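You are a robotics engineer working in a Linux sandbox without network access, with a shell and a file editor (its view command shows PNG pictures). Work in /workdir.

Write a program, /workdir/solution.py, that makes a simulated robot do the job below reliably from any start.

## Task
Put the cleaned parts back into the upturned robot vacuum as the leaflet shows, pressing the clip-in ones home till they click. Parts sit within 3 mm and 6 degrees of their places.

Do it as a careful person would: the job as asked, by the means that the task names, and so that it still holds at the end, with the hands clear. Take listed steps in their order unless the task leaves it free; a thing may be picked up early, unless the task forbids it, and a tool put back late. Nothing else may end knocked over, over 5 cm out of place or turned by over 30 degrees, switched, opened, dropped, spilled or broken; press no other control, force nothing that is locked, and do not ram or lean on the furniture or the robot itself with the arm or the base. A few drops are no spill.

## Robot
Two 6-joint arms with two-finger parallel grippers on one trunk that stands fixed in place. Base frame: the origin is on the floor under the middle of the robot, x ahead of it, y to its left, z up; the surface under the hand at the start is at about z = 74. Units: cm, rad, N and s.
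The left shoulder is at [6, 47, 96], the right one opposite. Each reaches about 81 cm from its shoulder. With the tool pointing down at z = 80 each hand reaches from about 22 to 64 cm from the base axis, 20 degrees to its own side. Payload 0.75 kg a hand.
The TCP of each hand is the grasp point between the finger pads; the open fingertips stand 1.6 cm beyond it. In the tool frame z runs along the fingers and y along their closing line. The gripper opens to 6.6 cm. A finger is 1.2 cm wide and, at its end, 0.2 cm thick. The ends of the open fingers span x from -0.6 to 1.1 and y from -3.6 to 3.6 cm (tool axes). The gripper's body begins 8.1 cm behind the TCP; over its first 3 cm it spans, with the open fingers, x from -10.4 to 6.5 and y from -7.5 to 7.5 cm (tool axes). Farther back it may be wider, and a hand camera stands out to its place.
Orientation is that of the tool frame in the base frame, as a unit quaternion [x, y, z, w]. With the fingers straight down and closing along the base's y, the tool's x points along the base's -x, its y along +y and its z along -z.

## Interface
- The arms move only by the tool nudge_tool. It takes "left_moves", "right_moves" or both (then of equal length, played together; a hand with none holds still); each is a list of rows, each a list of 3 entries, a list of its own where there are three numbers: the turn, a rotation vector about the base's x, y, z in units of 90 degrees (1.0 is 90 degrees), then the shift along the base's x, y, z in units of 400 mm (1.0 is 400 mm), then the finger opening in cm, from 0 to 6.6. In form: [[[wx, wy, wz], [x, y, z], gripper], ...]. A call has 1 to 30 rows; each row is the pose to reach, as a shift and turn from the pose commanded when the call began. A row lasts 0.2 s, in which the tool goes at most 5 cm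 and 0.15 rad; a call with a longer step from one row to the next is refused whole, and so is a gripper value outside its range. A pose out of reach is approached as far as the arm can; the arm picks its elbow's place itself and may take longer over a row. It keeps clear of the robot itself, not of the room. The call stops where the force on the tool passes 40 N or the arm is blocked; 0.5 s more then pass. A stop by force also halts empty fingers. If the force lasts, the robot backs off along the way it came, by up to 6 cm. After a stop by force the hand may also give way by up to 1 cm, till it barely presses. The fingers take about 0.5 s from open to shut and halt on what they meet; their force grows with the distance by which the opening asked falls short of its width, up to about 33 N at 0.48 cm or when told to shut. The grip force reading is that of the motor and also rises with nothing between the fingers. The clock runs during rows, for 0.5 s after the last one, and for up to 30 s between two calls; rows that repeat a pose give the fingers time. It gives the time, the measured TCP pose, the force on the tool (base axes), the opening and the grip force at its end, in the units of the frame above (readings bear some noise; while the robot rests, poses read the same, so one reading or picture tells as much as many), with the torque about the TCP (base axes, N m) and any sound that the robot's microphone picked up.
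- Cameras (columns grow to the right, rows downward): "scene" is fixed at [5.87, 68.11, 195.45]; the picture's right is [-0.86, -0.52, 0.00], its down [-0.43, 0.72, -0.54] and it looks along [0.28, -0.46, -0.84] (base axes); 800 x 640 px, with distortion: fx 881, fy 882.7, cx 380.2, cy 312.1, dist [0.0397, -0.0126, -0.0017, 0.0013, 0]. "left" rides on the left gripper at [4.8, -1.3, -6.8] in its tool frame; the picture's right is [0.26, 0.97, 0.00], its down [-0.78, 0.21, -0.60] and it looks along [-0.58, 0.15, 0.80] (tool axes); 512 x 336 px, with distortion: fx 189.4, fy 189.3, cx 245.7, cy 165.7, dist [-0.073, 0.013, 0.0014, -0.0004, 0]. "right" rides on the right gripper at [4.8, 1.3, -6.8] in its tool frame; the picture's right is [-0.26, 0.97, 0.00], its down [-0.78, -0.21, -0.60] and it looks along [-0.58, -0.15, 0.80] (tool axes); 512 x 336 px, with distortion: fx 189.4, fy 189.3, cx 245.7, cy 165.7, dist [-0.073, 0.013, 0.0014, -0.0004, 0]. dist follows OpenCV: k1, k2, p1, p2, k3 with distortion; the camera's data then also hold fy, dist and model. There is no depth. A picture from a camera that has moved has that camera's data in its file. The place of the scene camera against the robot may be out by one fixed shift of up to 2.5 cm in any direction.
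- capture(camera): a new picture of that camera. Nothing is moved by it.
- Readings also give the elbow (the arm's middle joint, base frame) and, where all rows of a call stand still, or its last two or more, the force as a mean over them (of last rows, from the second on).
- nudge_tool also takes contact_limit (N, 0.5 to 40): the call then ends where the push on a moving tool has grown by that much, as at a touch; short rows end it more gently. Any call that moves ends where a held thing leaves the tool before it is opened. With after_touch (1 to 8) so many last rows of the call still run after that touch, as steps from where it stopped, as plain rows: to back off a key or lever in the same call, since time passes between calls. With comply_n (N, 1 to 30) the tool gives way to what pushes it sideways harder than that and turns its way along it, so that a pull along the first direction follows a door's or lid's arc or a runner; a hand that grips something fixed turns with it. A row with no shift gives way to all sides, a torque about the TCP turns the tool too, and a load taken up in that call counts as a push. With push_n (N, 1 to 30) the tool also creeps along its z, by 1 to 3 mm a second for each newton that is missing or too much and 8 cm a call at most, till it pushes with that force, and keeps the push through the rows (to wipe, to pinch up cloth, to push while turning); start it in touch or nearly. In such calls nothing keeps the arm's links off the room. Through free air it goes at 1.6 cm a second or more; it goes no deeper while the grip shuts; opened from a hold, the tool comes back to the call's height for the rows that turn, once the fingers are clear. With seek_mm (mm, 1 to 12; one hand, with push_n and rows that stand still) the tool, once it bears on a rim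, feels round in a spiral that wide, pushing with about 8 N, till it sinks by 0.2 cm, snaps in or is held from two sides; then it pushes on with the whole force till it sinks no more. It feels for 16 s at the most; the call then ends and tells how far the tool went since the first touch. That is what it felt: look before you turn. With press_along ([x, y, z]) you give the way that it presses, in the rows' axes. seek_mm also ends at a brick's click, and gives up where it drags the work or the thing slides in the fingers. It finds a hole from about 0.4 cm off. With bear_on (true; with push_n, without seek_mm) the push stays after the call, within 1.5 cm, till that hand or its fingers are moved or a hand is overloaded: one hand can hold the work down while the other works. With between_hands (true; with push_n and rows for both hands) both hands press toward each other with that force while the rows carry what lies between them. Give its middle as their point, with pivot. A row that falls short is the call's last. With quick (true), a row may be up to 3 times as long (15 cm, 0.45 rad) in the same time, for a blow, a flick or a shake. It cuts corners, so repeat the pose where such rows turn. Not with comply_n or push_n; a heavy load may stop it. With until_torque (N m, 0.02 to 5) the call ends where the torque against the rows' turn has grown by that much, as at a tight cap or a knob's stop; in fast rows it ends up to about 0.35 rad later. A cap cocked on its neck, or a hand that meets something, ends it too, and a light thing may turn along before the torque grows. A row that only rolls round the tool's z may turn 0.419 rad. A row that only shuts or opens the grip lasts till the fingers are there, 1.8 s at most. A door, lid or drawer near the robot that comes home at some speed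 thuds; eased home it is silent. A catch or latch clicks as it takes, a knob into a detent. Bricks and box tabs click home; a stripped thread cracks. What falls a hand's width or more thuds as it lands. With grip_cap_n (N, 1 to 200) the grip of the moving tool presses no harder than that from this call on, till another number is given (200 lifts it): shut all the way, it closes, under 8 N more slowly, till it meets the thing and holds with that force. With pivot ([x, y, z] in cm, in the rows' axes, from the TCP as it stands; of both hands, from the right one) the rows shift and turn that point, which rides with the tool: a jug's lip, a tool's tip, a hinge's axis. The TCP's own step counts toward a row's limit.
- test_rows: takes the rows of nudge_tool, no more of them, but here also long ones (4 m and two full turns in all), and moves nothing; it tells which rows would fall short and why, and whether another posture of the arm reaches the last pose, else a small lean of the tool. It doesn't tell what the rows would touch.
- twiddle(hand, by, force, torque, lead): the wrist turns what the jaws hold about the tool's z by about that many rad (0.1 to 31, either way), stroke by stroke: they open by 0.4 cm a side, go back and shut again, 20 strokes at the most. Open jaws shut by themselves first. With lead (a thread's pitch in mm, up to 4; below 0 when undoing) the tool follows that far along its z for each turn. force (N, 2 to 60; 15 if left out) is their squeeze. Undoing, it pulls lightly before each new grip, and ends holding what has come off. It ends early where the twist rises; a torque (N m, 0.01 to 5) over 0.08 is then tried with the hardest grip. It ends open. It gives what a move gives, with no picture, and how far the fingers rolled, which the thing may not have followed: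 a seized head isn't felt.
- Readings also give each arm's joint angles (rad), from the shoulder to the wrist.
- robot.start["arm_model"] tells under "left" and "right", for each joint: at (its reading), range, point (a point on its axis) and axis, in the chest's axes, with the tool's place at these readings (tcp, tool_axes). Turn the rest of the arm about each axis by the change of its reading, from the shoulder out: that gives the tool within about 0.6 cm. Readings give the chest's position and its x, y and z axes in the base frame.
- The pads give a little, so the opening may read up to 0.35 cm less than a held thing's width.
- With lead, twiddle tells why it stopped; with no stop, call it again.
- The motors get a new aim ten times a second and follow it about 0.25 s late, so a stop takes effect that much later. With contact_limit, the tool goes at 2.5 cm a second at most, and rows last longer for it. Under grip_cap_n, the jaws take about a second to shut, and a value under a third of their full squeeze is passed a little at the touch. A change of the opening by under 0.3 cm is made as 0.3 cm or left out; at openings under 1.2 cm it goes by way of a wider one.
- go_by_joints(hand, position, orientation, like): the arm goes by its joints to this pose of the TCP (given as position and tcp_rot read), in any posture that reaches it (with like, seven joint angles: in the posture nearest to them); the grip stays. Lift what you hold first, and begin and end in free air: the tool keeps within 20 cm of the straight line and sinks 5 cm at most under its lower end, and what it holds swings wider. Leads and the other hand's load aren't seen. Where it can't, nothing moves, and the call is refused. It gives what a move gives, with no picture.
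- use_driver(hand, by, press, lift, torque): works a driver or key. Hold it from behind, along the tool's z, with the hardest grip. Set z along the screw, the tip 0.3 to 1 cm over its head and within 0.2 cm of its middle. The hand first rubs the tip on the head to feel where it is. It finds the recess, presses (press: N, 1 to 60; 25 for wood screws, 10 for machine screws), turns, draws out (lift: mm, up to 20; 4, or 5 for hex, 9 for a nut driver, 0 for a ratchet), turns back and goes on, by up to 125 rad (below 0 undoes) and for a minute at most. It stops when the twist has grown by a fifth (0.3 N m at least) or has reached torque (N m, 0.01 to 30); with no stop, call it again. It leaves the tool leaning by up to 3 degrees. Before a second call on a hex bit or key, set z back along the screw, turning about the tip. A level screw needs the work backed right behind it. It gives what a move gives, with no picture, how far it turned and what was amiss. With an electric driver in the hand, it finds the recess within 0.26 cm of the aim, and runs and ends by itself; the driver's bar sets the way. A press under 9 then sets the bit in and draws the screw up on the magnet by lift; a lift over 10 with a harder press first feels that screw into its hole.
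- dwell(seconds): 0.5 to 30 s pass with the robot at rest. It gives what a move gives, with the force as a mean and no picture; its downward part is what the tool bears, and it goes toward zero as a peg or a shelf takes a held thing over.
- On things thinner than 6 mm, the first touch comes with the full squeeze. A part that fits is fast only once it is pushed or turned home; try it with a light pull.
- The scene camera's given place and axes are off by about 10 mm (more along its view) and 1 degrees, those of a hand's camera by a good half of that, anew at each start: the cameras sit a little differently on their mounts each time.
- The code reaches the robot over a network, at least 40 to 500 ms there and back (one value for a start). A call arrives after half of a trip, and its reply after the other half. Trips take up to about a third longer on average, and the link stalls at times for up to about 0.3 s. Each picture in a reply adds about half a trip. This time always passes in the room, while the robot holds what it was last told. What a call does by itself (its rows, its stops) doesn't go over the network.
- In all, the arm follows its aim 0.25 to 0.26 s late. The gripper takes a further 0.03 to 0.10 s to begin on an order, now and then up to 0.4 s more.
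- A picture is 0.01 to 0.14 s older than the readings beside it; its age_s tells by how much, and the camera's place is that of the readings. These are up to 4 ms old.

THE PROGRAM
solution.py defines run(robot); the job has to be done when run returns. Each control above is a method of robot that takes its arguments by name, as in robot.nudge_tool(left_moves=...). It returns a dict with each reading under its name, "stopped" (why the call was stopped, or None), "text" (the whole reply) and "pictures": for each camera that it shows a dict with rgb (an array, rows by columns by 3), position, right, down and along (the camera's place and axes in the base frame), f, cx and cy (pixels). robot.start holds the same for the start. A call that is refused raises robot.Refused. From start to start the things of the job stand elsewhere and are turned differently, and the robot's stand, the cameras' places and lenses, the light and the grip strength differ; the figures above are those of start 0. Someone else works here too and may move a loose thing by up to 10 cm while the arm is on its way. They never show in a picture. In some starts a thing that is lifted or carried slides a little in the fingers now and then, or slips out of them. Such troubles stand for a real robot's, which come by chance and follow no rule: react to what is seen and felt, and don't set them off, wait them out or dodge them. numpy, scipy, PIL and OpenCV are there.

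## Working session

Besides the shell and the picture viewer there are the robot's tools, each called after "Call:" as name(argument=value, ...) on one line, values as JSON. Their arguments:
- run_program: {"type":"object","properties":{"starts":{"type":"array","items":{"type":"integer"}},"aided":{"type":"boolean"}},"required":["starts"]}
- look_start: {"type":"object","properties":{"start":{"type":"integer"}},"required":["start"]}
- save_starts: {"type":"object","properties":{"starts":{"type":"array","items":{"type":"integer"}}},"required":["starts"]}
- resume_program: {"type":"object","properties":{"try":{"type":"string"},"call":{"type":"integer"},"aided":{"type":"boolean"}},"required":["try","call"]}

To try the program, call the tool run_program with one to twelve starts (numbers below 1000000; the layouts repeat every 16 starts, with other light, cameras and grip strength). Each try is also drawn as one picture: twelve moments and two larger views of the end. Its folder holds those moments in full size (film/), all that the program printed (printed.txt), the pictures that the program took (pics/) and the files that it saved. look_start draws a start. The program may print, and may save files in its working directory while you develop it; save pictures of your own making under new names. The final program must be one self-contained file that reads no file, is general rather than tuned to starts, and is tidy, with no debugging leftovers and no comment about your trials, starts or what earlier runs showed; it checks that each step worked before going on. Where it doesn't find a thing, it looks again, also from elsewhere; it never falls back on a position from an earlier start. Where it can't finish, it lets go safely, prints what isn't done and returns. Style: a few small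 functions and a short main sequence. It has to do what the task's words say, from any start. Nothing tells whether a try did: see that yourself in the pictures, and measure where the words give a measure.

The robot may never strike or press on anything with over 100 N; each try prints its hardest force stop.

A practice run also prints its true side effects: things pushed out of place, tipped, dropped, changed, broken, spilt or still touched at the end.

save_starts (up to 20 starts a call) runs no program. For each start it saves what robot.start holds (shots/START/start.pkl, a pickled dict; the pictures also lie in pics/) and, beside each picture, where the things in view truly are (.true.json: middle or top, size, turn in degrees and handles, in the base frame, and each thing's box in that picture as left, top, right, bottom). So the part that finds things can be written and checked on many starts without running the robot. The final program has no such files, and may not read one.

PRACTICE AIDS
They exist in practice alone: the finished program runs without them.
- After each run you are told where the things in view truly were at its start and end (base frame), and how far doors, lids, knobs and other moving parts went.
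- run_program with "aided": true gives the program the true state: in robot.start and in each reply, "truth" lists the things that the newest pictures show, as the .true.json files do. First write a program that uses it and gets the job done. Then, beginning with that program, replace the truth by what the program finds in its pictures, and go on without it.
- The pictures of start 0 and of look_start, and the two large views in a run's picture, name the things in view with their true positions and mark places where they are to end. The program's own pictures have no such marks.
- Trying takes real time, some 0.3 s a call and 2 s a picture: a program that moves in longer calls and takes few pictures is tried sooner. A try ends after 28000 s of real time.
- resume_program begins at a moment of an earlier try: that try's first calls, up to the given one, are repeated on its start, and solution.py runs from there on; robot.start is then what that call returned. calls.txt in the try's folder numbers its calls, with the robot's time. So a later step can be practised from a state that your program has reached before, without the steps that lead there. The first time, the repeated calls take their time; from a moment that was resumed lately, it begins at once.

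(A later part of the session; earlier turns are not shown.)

View /workdir/pics/a.png

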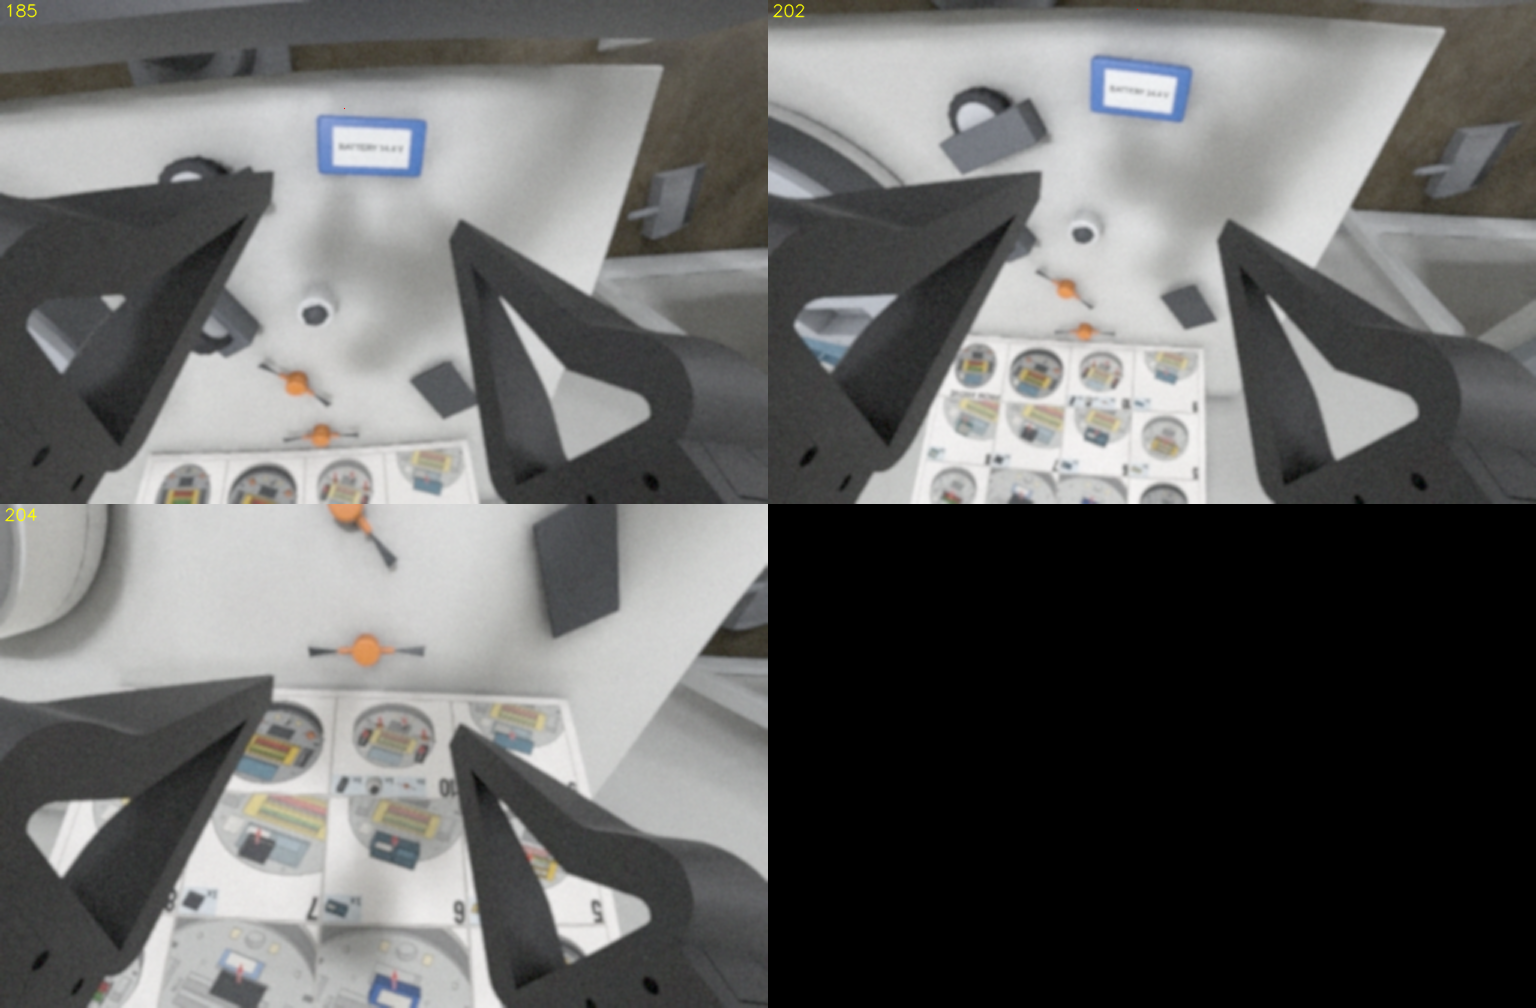

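```bash
cd /workdir; wc -l src/*.py; cat src/j_handle.py
```

```text
   98 src/a_geometry.py
  284 src/b_vision.py
   89 src/c_robot_model.py
  219 src/d_deck.py
  103 src/f_calibrate.py
   98 src/g_plan.py
  219 src/h_arm.py
  326 src/i_find.py
  276 src/j_handle.py
  220 src/k_main.py
 1932 total


# ---------------------------------------------------------------- handling a part

PADS = pose((0.3, 0, 1.2))      # where the fingers pinch, in the tool's frame


class Load:
    """A part in a hand: its pose in the tool's frame."""

    def __init__(self, arm, part, grasp):
        self.arm, self.part, self.grasp, self.origin = arm, part, grasp, part.place
        off = untwist(inv(arm.tool) @ part.place @ grasp.tool)
        self.held = twist(off * [1, 0, 1, 1, 1, 1]) @ inv(grasp.tool)
        self.shape = part.kind.shape
        if part.kind is FOAM:
            self.shape = slab(*np.where(np.abs(self.held[1, :2]) > 0.7, arm.width + 0.05, FOAM.size[:2]) / 2, FOAM.size[2], 0.08, DARK)
        self.quality, arm.least_width = 0.0, 0.5 * grasp.width - 0.07
        part.lose()

    @property
    def place(self):
        return self.arm.tool @ self.held

    @property
    def points(self):
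        return apply(self.held, lattice(*[(-0.5, 0.5)] * 2, (0, 1)) * self.part.kind.size)

    @property
    def tipped(self):
        return apart(self.held @ self.grasp.tool, pose())[1] > 11

    def tool_for(self, place):
        return place @ inv(self.held)

    def fit(self, picture, hiders, shift, turn, slip=pose()):
        held = slip @ inv(PADS) @ self.held
        return picture.fit(self.shape, self.arm.tool @ PADS @ held, hinged(shift, turn, held), hiders, (6, 4, 3, 2))

    def check(self, picture, hiders=(), margin=0.05):
        """Refit the part in the hand. It is taken as slid or tipped between the pads only if that fits much better, and about as well."""
        usual, first, down = self.part.kind.usual, not self.quality, -self.arm.tool[2, :3] * [1, 0, 1]
        best = still = self.fit(picture, hiders, *(((0.1, 0.03, 0.12), (0.6, 1.2, 0.6)) if first else (0.015, 0.15)))

        def merit(fit):
            return fit.quality if fit is still else fit.quality - margin * usual - max(self.quality - fit.quality, 0)

        for tip in (0, -9, 9, -18, 18):
            slips = [pose(shift) @ spin(Y, tip) for shift in (0 * down, 0.55 * down, tip / 40 * X, -tip / 40 * X)[:4 if tip else 2]]
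            best = max([best, *(self.fit(picture, hiders, (0.25, 0.005, 0.25), (0.05, 5, 0.05), slip) for slip in slips)], key=merit)
            if best.quality > 0.8 * usual:
                break
        if best.quality > 0.45 * usual and (first or best is not still):
            self.held, self.quality = inv(self.arm.tool) @ best.place, self.quality or min(best.quality, 0.9 * usual)
        return best


def find_again(bench, picture, part):
    """Refit a part in a close picture. False if it isn't about where it was; just there, a faint outline will do."""
    kind, hiders = part.kind, bench.casing + bench.hiders(picture, part)
    on_deck = np.abs(apply(inv(bench.deck) @ part.place, kind.corners[::2])[:, 2]).max() < 0.3
    info = lying(part.place) if part.on_table else loose((0.3, 0.3, 0.06), (0.3, 0.3, 3), part.place) if on_deck else loose(0.3, 3)
    turns = range(-90, 90, 10) if kind is CASTER and part.place[2, 2] > 0.99 else (-5, 0, 5)
    fit = picture.search(kind.shape, part.place, info, 0.9, turns, hiders, 6)
    found = fit.quality > (0.33 if apart(fit.place, part.place)[0] < 0.4 else 0.55) * kind.usual
    if found:
        part.place = fit.place
    return found


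def find_deck_again(bench, picture, step):
    """Refit the vacuum, which may slide on the table, and the cassette if the step is about that."""
    held = [(bench.load.shape, bench.load.place, 0.1)] if bench.load else []
    hiders = held + [(shape, T, 0.25 * (shape is not WHEEL.shape)) for shape, T, _ in bench.hiders(picture)]
    level = pose((*bench.deck[:2, 3], TABLE + DECK_HEIGHT)) @ spin(Z, heading(bench.deck))
    fit = picture.fit(DECK, level, loose((0.2, 0.2, 0.1), (0.3, 0.3, 0.5)), hiders, (8, 5, 3, 2))
    for span, poor, gain in ((3, 0.6, 0.08), (6, 0.45, 0.25)):
        other = picture.search(DECK, level, lying(level), span, steps(3 * span, 3), hiders) if fit.quality < poor else fit
        fit = other if other.quality > fit.quality + gain else fit
    if fit.quality > 0.45 and fit.amount > 30:
        for part in bench.parts:
            if part.seated:
                part.place = fit.place @ inv(bench.deck) @ part.place
        bench.deck = fit.place
    if step.within:
        holder = bench.holder(step)
        info = loose((0.05, 0.05, 0.05), (0.2, 0.2, 0.4))
        holder.place = picture.fit(holder.kind.shape, holder.place, info, bench.casing + bench.hiders(picture, holder) + held, (4, 3, 2)).place
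    return fit


def pick(bench, side, part, grasp):
    """Take a part into the hand. False if it no longer lies as the grasp was planned for."""
    arm, planned = bench.use(side), part.place
    above, arm.opening = raised(planned @ grasp.tool, 3.5 + part.kind.size[2] / 2), WIDE
    arm.travel(pose(max(0, 1.5 - STAND.room(apply(above, finger_points(WIDE))).min()) * X) @ above)
    if not find_again(bench, arm.look(), part):
        part.lose()
        return False
    bench.bed(part)
    if apart(planned, part.place)[0] > 1.2 or apart(planned, part.place)[1] > 8:
        return False
    goal, arm.opening = part.place @ grasp.tool, grasp.opening
    tips = finger_points(grasp.opening)[:8]
    over = apply(part.place, part.kind.corners)[:, 2].max() - apply(goal, tips)[:, 2].min()
    arm.approach(raised(goal, np.clip(over, 0, 2.5) + 0.3), tips, 0.22)
    if arm.lower(goal) > (0.65 if part.kind is CASSETTE else 0.3):
        raise Trouble(f"the fingers met something above the {part.kind.name}")
    arm.grip(0, 7, grip_cap_n=12 if part.kind is FOAM else 200)
    bench.handled.add(part.kind)
    if part.kind in PLATES and arm.width > grasp.width - 1.6 and (arm.width < grasp.width - 0.6) != (part.place[2, 2] < 0):
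        part.place = part.place @ part.kind.falls[0].rest
        arm.grip(WIDE)
        arm.slide(raised(arm.tool, 3), 1.0)
        return False
    bench.load = Load(arm, part, grasp)
    arm.slide(raised(arm.tool, 3))
    picture = arm.look()
    bench.load.check(picture, bench.hiders(picture))
    return True


def let_go(bench, way=Z):
    """Open the fingers and draw them off that way. The part stays where it is."""
    load, arm, bench.load = bench.load, bench.load.arm, None
    load.part.place, arm.least_width = load.place, None
    arm.grip(load.grasp.release, 4)
    for _ in range(5):
        if arm.width < load.grasp.release - 1:      # they are between walls, and would pull those up with them
            arm.grip(0)
            arm.steer(0.25 * Z, TIP * Z)
            arm.grip(load.grasp.release, 4)
    arm.slide(pose(2 * way) @ arm.tool, 1.0)
    arm.opening = WIDE
    arm.slide(pose(2.5 * way) @ arm.tool)


def put_down(bench, place):
    """Set the part down. If it has tipped in the fingers, it is set on its edge and left to settle."""
    load, arm = bench.load, bench.load.arm

    def tool_at(height):
        level = load.tool_for(place)
        tool = place @ load.grasp.tool if load.tipped else level
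        return raised(tool, height + apply(level, load.points)[:, 2].min() - apply(tool, load.points)[:, 2].min())

    arm.travel(tool_at(3), load.points)
    load.check(arm.look())
    arm.approach(tool_at(0.5), load.points, 0.3)
    if arm.lower(tool_at(-0.2), load.held[:3, 3]) > 1.2 and place is not load.origin:
        raise Trouble(f"something is in the way of the {load.part.kind.name}")
    topples = all(rest[2, :3] @ place[2, :3] < 0.9 for rest in (load.origin, *load.part.kind.rests))
    back = -arm.tool[:3, 2] * [1, 1, abs(arm.tool[2, 1]) < 0.5]     # a finger that lies on top goes off level, and so draws it over
    let_go(bench, unit(back) if topples else Z)
    load.part.place = place
    if topples:
        load.part.lose()


def insert(bench, step, turn):
    """Lower the part into its bay and let go. If it lands on the rim, lift it, look and aim anew."""
    load, arm, underside = bench.load, bench.load.arm, step.kind.corners[::2]

    def tool_at(height, aside=np.zeros(3)):
        return load.tool_for(pose(height * Z + aside) @ bench.seat(step) @ spin(Z, turn))

    def look(margin):
        picture = arm.look()
        load.check(picture, [(step.walls, bench.seat(step), 0.0)] + bench.hiders(picture), margin)
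        find_deck_again(bench, picture, step)

    arm.travel(tool_at(step.rim + 2.5), load.points)
    for attempt in range(4):
        look(0.05)
        if load.tipped:
            raise Trouble(f"the {step.kind.name} has tipped in the fingers")
        aside = 0.03 * attempt * RANDOM.normal(size=3) * [1, 1, 0]
        arm.approach(tool_at(step.rim + 0.3, aside), apply(load.held, underside), 0.075)
        tips = apply(inv(load.held), finger_points(arm.width)[:8])[:, 2].min()
        release = max(step.release, min(step.rim + 0.1 - tips, step.rim - 0.25))
        arm.lower(tool_at(release, aside), load.held[:3, 3])
        look(0.17)
        if apply(inv(bench.seat(step)) @ load.place, underside)[:, 2].max() < max((release + step.rim) / 2 + 0.04, step.rim - 0.6):
            return let_go(bench)
        arm.slide(raised(arm.tool, 2.7), 1.0)
    raise Trouble(f"the {step.kind.name} does not go into its place")


def touch_pose(bench, point, part=None):
    """The arm and the pose with which shut fingers best press down on a point."""
    choices, obstacles = [], bench.obstacles(part)[int(HULL.room(apply(inv(bench.deck), point)) < 0):]
    tip, cramped = lattice((-0.16, 0.82), (-0.19, 0.19), [TIP]), STAND.room(point) < 6.5
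    for side in SHOULDER:
        way = point - SHOULDER[side]
        for pitch, turn in [(pitch, turn) for pitch in range(-18 * cramped, 56, 3) for turn in range(-90, 91, 30 if cramped else 90)]:
            T = spin(Z, np.degrees(np.arctan2(way[1], way[0]))) @ spin(Y, -pitch) @ DOWN @ spin(Z, turn)
            corners = apply(T, tip)
            T = pose(point - corners[corners[:, 2] < corners[:, 2].min() + 0.1].mean(0)) @ T
            if part and part.kind is FOAM:          # it lies deep, so keep away from the wall that the fingers lean toward
                T = pose(3 * T[:3, 2] * [1, 1, 0]) @ T
            cost = strain(side, T) + (pitch / 25) ** 2 + 0.5 * bench.arms[side].parked
            if part and part.kind is CASSETTE:      # across its thin dividing wall
                cost -= 8 * abs(T[:3, 0] @ part.place[:3, 0])
            choices.append((cost + crowding(raised(T, 0.3)[None], [0], obstacles)[0], side, T))
    cost, side, T = min(choices, key=lambda choice: choice[0])
    if not np.isfinite(cost):
        raise Trouble("no fingertip reaches the place to press")
    return side, T


def touch(bench, point, part, clear, depth=0.8):
    """Bring shut fingers down on a point from so high. Gives the arm, the fingertip and how high it found the point."""
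    side, goal = touch_pose(bench, point, part)
    arm, tip = bench.use(side), apply(inv(goal), point)
    arm.opening = 0
    arm.travel(raised(goal, clear))
    arm.approach(raised(goal, 0.6), [tip], 0.12)
    return arm, tip, arm.lower(raised(goal, -depth), tip) - depth


def press(bench, step, part):
    """Feel how high a part lies at its bay, and press it home. Tells whether it is there."""
    part.place, force = bench.seat(step, part.place), 0
    arm, tip, height = touch(bench, part.top, part, step.rim + 2)
    most = (34 if step.clips else 14 * (height > 0.3)) * (-0.6 < height < max(0.5, step.rim - 0.8))
    while not bench.clicked and force < 1.6 * most and np.linalg.norm(arm.force) < most:
        force = force + 3.5 if arm.lean(-3.5 * Z) else np.inf
    height = min(height, (apply(arm.tool, tip) - part.top)[2])
    if 0 < force < np.inf:
        arm.lean(force * Z)
    arm.slide(raised(arm.tool, 2.5 + max(0, step.rim - part.kind.size[2])), 1.0)
    if height < -0.6 and not force:
        part.lose()
        raise Trouble(f"the {part.kind.name} is not in its bay")
    return bench.clicked if step.clips else height < 0.35


def stroke(arm, shifts):
    """Move a fingertip that bears lightly on a part through these shifts, and lift it off."""
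    arm.send([pose(shift) @ forward(arm.side, arm.aim) for shift in shifts], push_n=5, press_along=[0, 0, -1])
    arm.slide(raised(arm.tool, 5), 1.0)


def drag(bench, part, by):
    """Draw a part over the table with a fingertip on its top, as far as the wrist allows."""
    arm, _, _ = touch(bench, part.top, part, 3)
    by = by * next((share for share in (1, 0.8, 0.6, 0.4) if np.isfinite(strain(arm.side, pose(share * by) @ arm.tool))), 0.3)
    stroke(arm, np.linspace(0 * by, by, 2 + 2 * int(np.linalg.norm(by))))
    part.place = pose(by) @ part.place
    part.lose()


def rub(bench, step, part):
    """Work a part that can't be gripped toward its bay and round about there, so that it drops in."""
    way = (bench.seat(step) - part.place)[:3, 3] * [1, 1, 0]
    by = unit(way) * min(np.linalg.norm(way), 3)
    arm, _, _ = touch(bench, part.top, part, 3)
    stroke(arm, [by * min(1, k / 6) + min(k / 8, 1.1, (19 - k) / 2) * spin(Z, 45 * k)[:3, 0] for k in range(20)])
    part.place, part.at_bay = pose(by) @ part.place, np.linalg.norm(way) < 3
    if not part.at_bay:
        part.lose()


def pull_vacuum(bench, step):
    """Hook a fingertip into the right wheel's bay, and draw the vacuum a little way toward that arm."""
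    arm, tip, _ = touch(bench, apply(bench.deck, (11.2, -1.5, -1.5)), None, 4, 0)
    way = unit((SHOULDER[arm.side] - apply(arm.tool, tip)) * [1, 1, 0])
    find_deck_again(bench, arm.look(), step)
    before = (bench.home, bench.deck)
    for _ in range(14):
        if any(apart(place, bench.deck)[0] > 2.8 or apart(place, bench.deck)[1] > 15 for place in before):
            break
        arm.shift(0.8 * way, 2)
        find_deck_again(bench, arm.look(), step)
    arm.shift(-1.5 * way, 2)
    arm.slide(raised(arm.tool, 4.5), 1.0)
```

```bash
cd /workdir; cat src/g_plan.py src/k_main.py
```

```text
# ---------------------------------------------------------------- choosing grasps and routes

LIMITS = np.array([(-2.2, -1.6, 0.55, -1.7, 0.3, -2.9), (2.2, 1.18, 2.7, 1.7, 2.1, 2.9)])
EASY = np.array([(-1.8, -1.0, 1.0, -0.8, 0.7, -2.4), (1.8, 0.85, 2.4, 0.8, 1.8, 2.4)])
STAND = Shape().block((-40, 17.7), both(70), (60, 82.4))
for shoulder in SHOULDER.values():
    STAND.drum(pose(shoulder), 9.5, (-20, 0), 0, ANY)
HULL = Shape().drum(pose(), RADIUS + 0.7, (-DECK_HEIGHT, 0.05), 0, ANY)
BODY = np.r_[lattice((-0.5, 3.3), np.linspace(-7.4, 7.4, 5), (-8, -11)), lattice((-8.3, -4.5), (-3.3, 0, 3.3), (-8.3, -11)),
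             lattice((-10.4,), (-3, 0, 3), (-11, -14)), lattice((6.4,), (-3, 0, 3), (-7.5, -9)), lattice((4.8,), (-3, 0, 3), (-6.2,)),
             lattice((-4, 4), (-4, 4), (-15, -20))]


def finger_points(openings):
    cuts = [(TIP, -0.2, 0.85, 0.2), (0.9, -0.45, 1.0, 0.5), (0.1, -0.7, 1.15, 0.85), (-0.9, -1.05, 1.35, 1.3),
            (-2.4, -1.6, 1.8, 2.0), (-4, -2.2, 2.9, 2.3), (-6.5, -2.9, 2.9, 2.3)]
    shut = np.array([(x, k * (y + 1e-6), z) for z, x0, x1, thick in cuts for x in (x0, x1) for y in (0, thick) for k in (-1, 1)])
    return shut + np.multiply.outer(openings, np.sign(shut) * Y / 2)


def strain(side, T):
    """How awkward tool poses are for an arm and its camera; infinite where it can't take them."""
    q = inverse(side, T)
    over = np.maximum((q - EASY[1]) / (LIMITS[1] - EASY[1]), (q - EASY[0]) / (LIMITS[0] - EASY[0])).clip(0)
    tilt = np.degrees(np.arccos(np.clip(-T[..., 2, 2], -1, 1)))
    sight = np.degrees(np.arcsin(np.clip(T[..., 2, :3] @ unit(np.array([4.5, 0, -8.4])), -1, 1)))
    cost = 3 * (over ** 2).sum(-1) + (tilt / 40) ** 2 + (np.maximum(52 - sight, 0) / 25) ** 2
    lowest = T[..., 2, 3] + (T[..., 2, :3] @ BODY.T).min(-1)
    return np.where((over.max(-1) < 1) & (tilt < 58) & (lowest > TABLE + 0.5), cost, np.inf)


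def clearance(points, obstacles):
    """For each set of points, the least room to the table, the robot's stand and the obstacles (shape, place)."""
    room = np.minimum(points[..., 2] - TABLE, STAND.room(points))
    for shape, place in obstacles:
        local = apply(inv(place), points)
        near = np.linalg.norm(local, axis=-1) < shape.extent() + 3
        room[near] = np.minimum(room[near], shape.room(local[near]))
    return room.min(-1)


def crowding(tools, openings, obstacles):
    """A cost for the hand at these poses and on its way down to them; infinite where it would hit something."""
    fingers, body = ((points @ np.swapaxes(tools[:, :3, :3], 1, 2) + tools[:, None, :3, 3]) for points in (finger_points(openings), BODY))
    near = clearance(np.concatenate([fingers, fingers + 1.5 * Z, fingers + 3 * Z], 1), obstacles)
    far, stand = clearance(body, obstacles), np.minimum(STAND.room(fingers).min(1), STAND.room(body).min(1) - 0.8)
    return np.where((near < 0.03) | (far < 0.5), np.inf, 4 * (0.3 - near).clip(0) + 0.5 * (2 - far).clip(0) + 4 * (2 - stand).clip(0))


def reach_costs(kind, places):
    """For each place of the part (rows), the cost of holding it there with each arm and grasp (columns)."""
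    grasps, costs = np.array([grasp.tool for grasp in kind.grasps]), []
    for some in np.array_split(places, 1 + len(places) // 30):
        tools = some[:, None] @ grasps
        above = tools + (pose(5 * Z) - pose())
        costs.append(np.hstack([strain(side, tools) + np.where(np.isfinite(strain(side, above)), 0, np.inf) for side in SHOULDER]))
    return np.vstack(costs)


def plan_route(kind, start, goals, spots, obstacles, shunned=()):
    """The cheapest way to one of the goals, if need be with stops at spots: a list of (side, grasp, place to put it)."""
    holds = [(side, grasp) for side in SHOULDER for grasp in kind.grasps]
    places = [start, *goals, *spots]
    cost = reach_costs(kind, places) + [grasp.cost / 2 for _, grasp in holds]
    cost[0] += [3 * sum(side == s and apart(grasp.tool, g.tool)[1] < 20 for s, g in shunned) for side, grasp in holds]
    cost[1:1 + len(goals)] += [25 * grasp.rough for _, grasp in holds]
    unchecked, legs = set(range(len(places))), 3 if spots else 1
    for _ in range(150):
        fresh = {place for leg in cheapest_route(cost, len(goals), legs) for place in leg[::2]} & unchecked
        if not fresh:
            break
        for place in fresh:
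            usable = np.flatnonzero(np.isfinite(cost[place]))
            grasps = [holds[hold][1] for hold in usable]
            openings = [grasp.release if 0 < place <= len(goals) else grasp.opening for grasp in grasps]
            tools = places[place] @ np.array([grasp.tool for grasp in grasps])
            itself = [(kind.shape, places[place])] if isinstance(kind, Kind) else []    # a fall's grasps span the whole part
            cost[place, usable] += crowding(tools, openings, obstacles + itself)
        unchecked -= fresh
    cost[list(unchecked)] = np.inf
    return [(*holds[hold], places[to]) for _, hold, to in cheapest_route(cost, len(goals), legs)]


def cheapest_route(cost, goals, legs):
    """Legs (from, hold, to) from place 0 to one of the next so many places."""
    left, choices, route, at = np.r_[np.inf, np.zeros(goals), np.full(len(cost) - goals - 1, np.inf)], [], [], 0
    for _ in range(legs):
        onward = cost + left[:, None]
        total = cost + onward.min(0) + 5
        choices.append((total.min(1) < left, total.argmin(1), onward.argmin(0)))
        left = np.minimum(left, total.min(1))
    for better, hold, to in choices[::-1]:
        if better[at]:
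            route.append((at, hold[at], to[hold[at]]))
            at = route[-1][2]
    return route


# ---------------------------------------------------------------- the job

SHIFTS = np.array([far * spin(Z, turn)[:3, 0] for far in (4, 7, 10, 13) for turn in range(0, 360, 20)])


def room_after(bench, part, place, shifts):
    """How much room a part at a place on the table would have after each of these shifts."""
    body = apply(place, lattice(*[np.linspace(-0.5, 0.5, 5)] * 2, (0, 1)) * part.kind.size) * [1, 1, 0] + (TABLE + 0.9) * Z
    return bench.room(body + shifts[..., None, :], part).min(-1)


def resting_spots(bench, part):
    """Places where a part can be put down to be taken another way or by the other hand; none out by the leaflet."""
    kind, room = part.kind, np.hypot(*part.kind.size[:2]) / 2 + 1
    spots = lattice(np.arange(20, bench.deck[0, 3] + 13, 3.9), steps(78, 3.9), [TABLE])
    spots = spots[(bench.inset(spots) > room - 2) & (STAND.room(spots + 7 * Z) > room) & (bench.room(spots + 0.9 * Z, part) > room + 0.5)]
    places = [pose(spot) @ spin(Z, turn) @ rest for spot in spots[::1 + len(spots) // 70] for turn in range(0, 360, 30) for rest in kind.rests]
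    if part.on_table and len(spots) < 8:
        shifts = SHIFTS[(bench.inset(part.top + SHIFTS) > 2) & (STAND.room(part.top + SHIFTS) > room)]
        places += [pose(shift) @ part.place for shift in shifts[room_after(bench, part, part.place, shifts) > 1.5]]
    if kind is WHEEL:
        places += [bench.deck @ pose((x, -6.4, 0)) @ spin(Z, turn) for x in (-8.3, 8.3) for turn in (90, 270)]
    return places


def goals_of(bench, step, seat=None):
    return [raised((bench.seat(step) if seat is None else seat) @ spin(Z, turn), step.release) for turn in step.kind.turns]


def choose_route(bench, step, part, shunned):
    """The hand and grasp for the next move, where it takes the part, and its turn if that is into the bay."""
    goals, spots = goals_of(bench, step), resting_spots(bench, part)
    if part.fall:
        edges, spots = ([spot @ T for spot in spots if spot[2, 2] > 0.99 for T in lies] for lies in (part.fall.edges, [part.fall.rest]))
        route = plan_route(part.fall, part.place, edges, spots, bench.obstacles(part), shunned)
    else:
        route = plan_route(step.kind, part.place, goals, spots, bench.obstacles(part), shunned)
    if route:
        side, grasp, place = route[0]
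        return side, grasp, place, next((turn for turn, goal in zip(step.kind.turns, goals) if goal is place), None)


def has_route(bench, step, part, shift):
    place, part.place = part.place, pose(shift) @ part.place
    move, part.place = choose_route(bench, step, part, []), place
    return move is not None


def choose_drag(bench, step, part):
    """The shift over the table that best brings a part within reach and clear of its neighbours."""
    room = room_after(bench, part, part.place, SHIFTS[:, None] * np.linspace(0, 1, 6)[:, None])
    cost = reach_costs(part.fall or part.kind, [pose(shift) @ part.place for shift in SHIFTS])
    cost = (cost + reach_costs(part.fall or part.kind, goals_of(bench, step)).min(0).clip(max=8)).min(1)
    cost += 0.15 * np.linalg.norm(SHIFTS, axis=1) + (3 - room[:, -1]).clip(0) + 20 * (min(room[0, 0], 0.8) - room.min(1)).clip(0)
    cost += (8 - STAND.room(part.top + SHIFTS + 4 * Z)).clip(0)
    cost[bench.inset(part.top + SHIFTS) < 1] = np.inf
    shifts = [SHIFTS[k] for k in np.argsort(cost)[:16] if cost[k] < cost.min() + 5]
    if not shifts:
        raise Trouble(f"no way was found to bring the {part.kind.name} to its place")
    return max(shifts, key=lambda shift: sum(has_route(bench, step, part, share * shift) for share in (0.7, 1)))


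def far_off(bench):
    """Whether the cassette's bay lies at the very end of the arms' reach."""
    seat = next(bench.seat(step) for step in STEPS if step.kind is CASSETTE)
    return max(reach_costs(step.kind, goals_of(bench, step, seat @ step.seat)).min() for step in STEPS if step.within) > 1.7


def look_at_bay(bench, step, part):
    """A close picture of a part's bay, and its seat there."""
    side = next(arm.side for arm in bench.arms.values() if not arm.parked)
    picture, = photograph(bench, side, [apply(bench.seat(step), step.rim * Z)], 17) or [bench.use(side).look()]
    find_deck_again(bench, picture, step)
    return picture, bench.seat(step, part.place)


def turn_on_stub(bench, step, part):
    """By how many degrees a brush has turned on its round stub."""
    picture, seat = look_at_bay(bench, step, part)
    fit = picture.search(step.kind.shape, raised(seat, 0.1), lying(seat, 0.3), 0.3, steps(40, 5), bench.hiders(picture, part))
    part.place = fit.place if fit.quality > 0.6 * step.kind.usual else seat
    return abs(heading(inv(seat) @ part.place))


def lies_in_bay(bench, step, part):
    """Look how a part lies that was let go at its bay: level in it, on its rim or with one side down."""
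    kind, (picture, seat) = step.kind, look_at_bay(bench, step, part)
    starts = [seat, raised(seat, step.rim / 2), raised(seat, step.rim), part.place]
    for way, share in [(way, share) for way in (X, -X, Y, -Y) for share in (0.5, 1)]:
        half = np.abs(way) @ kind.corners[-1]
        tilt = min(np.degrees(np.arctan(share * step.rim / half / 2)), 25)
        starts.append(seat @ pose(0.4 * way + (step.rim - half * np.sin(np.radians(tilt))) * Z) @ spin(np.cross(way, Z), tilt))
    hiders = [(step.walls, seat, 0.0)] + bench.hiders(picture, part)
    fits = [picture.fit(kind.shape, start, loose(0.25, 2.5), hiders, (8, 5, 3, 2)) for start in starts]
    fits.append(picture.search(kind.shape, raised(seat, step.rim), loose(0.25, 2.5), 3, steps(24, 6), hiders))
    for fit in fits:
        fit.quality *= not wrong_face(kind, fit.place, picture)
    if kind is FOAM:    # its edges hardly show at the bottom of the cassette
        fits[0].quality = max(fits[0].quality, 0.45)
    fit = max(fits, key=lambda fit: fit.quality * min(1, fit.amount / 25) + 0.06 * (fit is fits[0]) - 0.06 * (fit is fits[-1]))
    part.place = fit.place
    if fit.quality < 0.5 * kind.usual:
        part.lose()
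        return False
    return (apply(inv(seat) @ fit.place, kind.corners) - kind.corners)[:, 2].max() < 0.6


def roomy_spot(bench, load):
    """The place on the table that a part came from, or one close by if it may have been leaning on something there."""
    shifts = np.r_[[0 * Z], SHIFTS[bench.inset(load.origin[:3, 3] + SHIFTS) > 2]]
    tools = np.array([pose(shift) for shift in shifts]) @ load.origin @ load.grasp.tool
    cost = strain(load.arm.side, tools) + crowding(tools, np.full(len(tools), load.grasp.release), bench.obstacles())
    cost += 0.3 * np.linalg.norm(shifts, axis=1) + 4 * (2 - room_after(bench, load.part, load.origin, shifts)).clip(0)
    return pose(shifts[cost.argmin()]) @ load.origin


def free_hands(bench, step):
    """Put back what is still held after trouble. What has slipped out over its bay may lie in it."""
    load = bench.load
    if load and load.arm.least_width is not None:
        if load.tipped and bench.ground(load.origin[:3, 3]) == TABLE:
            load.origin = roomy_spot(bench, load)
        put_down(bench, load.origin)
    elif load:
        part, bench.load = load.part, None
        part.place, part.at_bay = load.place, np.linalg.norm((load.place - bench.seat(step))[:2, 3]) < max(2, 0.3 * part.kind.size[0])
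        if not part.at_bay:
            part.lose()


def take_up(bench, step, part, shunned):
    """Get the part into a hand. Gives the move that it was taken for, or None if it is to be looked at again."""
    bench.bed(part)
    for _ in range(3):
        move = choose_route(bench, step, part, shunned)
        if move is None or (part.on_table and shunned.count(move[:2]) > 1):
            shunned.clear()
            return drag(bench, part, choose_drag(bench, step, part)) if part.on_table else rub(bench, step, part)
        shunned.append(move[:2])
        if pick(bench, move[0], part, move[1]):
            return move
        if part.place is not None or part.kind not in bench.handled:    # else the next look is to be from another side
            shunned.pop()
        if part.place is None:
            return None


def bring(bench, step, part, shunned):
    """Move the part once: into its bay, or to where it can be taken better."""
    locate(bench, part)
    move = take_up(bench, step, part, shunned)
    if move is not None and move[3] is None:
        put_down(bench, move[2])
        shunned.pop()
    elif move is not None:
        insert(bench, step, move[3])
        part.at_bay = True


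def send_home(bench, step, part, troubles):
    part.at_bay = False
    if step.kind is BRUSH and troubles < 5 and turn_on_stub(bench, step, part) > 4.5:
        raise Trouble("the side brush has turned on its stub")
    for _ in range(2):
        if press(bench, step, part):
            return
        if not lies_in_bay(bench, step, part):
            raise Trouble(f"the {part.kind.name} lies askew")
    if step.kind in PLATES and troubles < 3:
        part.place = raised(bench.seat(step, part.place), step.rim)
        raise Trouble(f"the {part.kind.name} does not click in, and may be upside down")
    print(f"the {part.kind.name} lies in its place, but was not felt to go home")


def do_step(bench, step):
    part = next(part for part in bench.parts if part.kind is step.kind and not part.seated)
    shunned, troubles, bench.earlier_clicks = [], 0, max(bench.earlier_clicks, bench.clicks)
    if step.kind is CASSETTE and far_off(bench):
        pull_vacuum(bench, step)
    for _ in range(26):
        try:
            free_hands(bench, step)
            if part.at_bay:
                send_home(bench, step, part, troubles)
                part.seated = True
                return
            bring(bench, step, part, shunned)
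        except Trouble as trouble:
            print(trouble)
            troubles += 1
            if troubles > 7:
                break
    raise Trouble(f"the {step.kind.name} could not be brought to its place")


def leave(bench, step):
    """Put down what a hand still holds, and take both hands away."""
    for action in (lambda: free_hands(bench, step), lambda: bench.load and let_go(bench), *(arm.park for arm in bench.arms.values())):
        try:
            action()
        except Trouble as trouble:
            print(trouble)


def run(robot):
    bench, left = Bench([Arm(robot, side) for side in SHOULDER]), list(STEPS)
    try:
        bench.deck = bench.home = calibrate(bench.arms.values())
        for _ in range(2):
            if any(part.place is None for part in bench.parts):
                survey(bench)
        bench.mark_bounds()
        while left:
            do_step(bench, left[0])
            left.pop(0)
    except Trouble as trouble:
        print(f"Stopped: {trouble}. Not done: {', '.join(step.kind.name for step in left)}.")
    leave(bench, (left or STEPS)[0])
```

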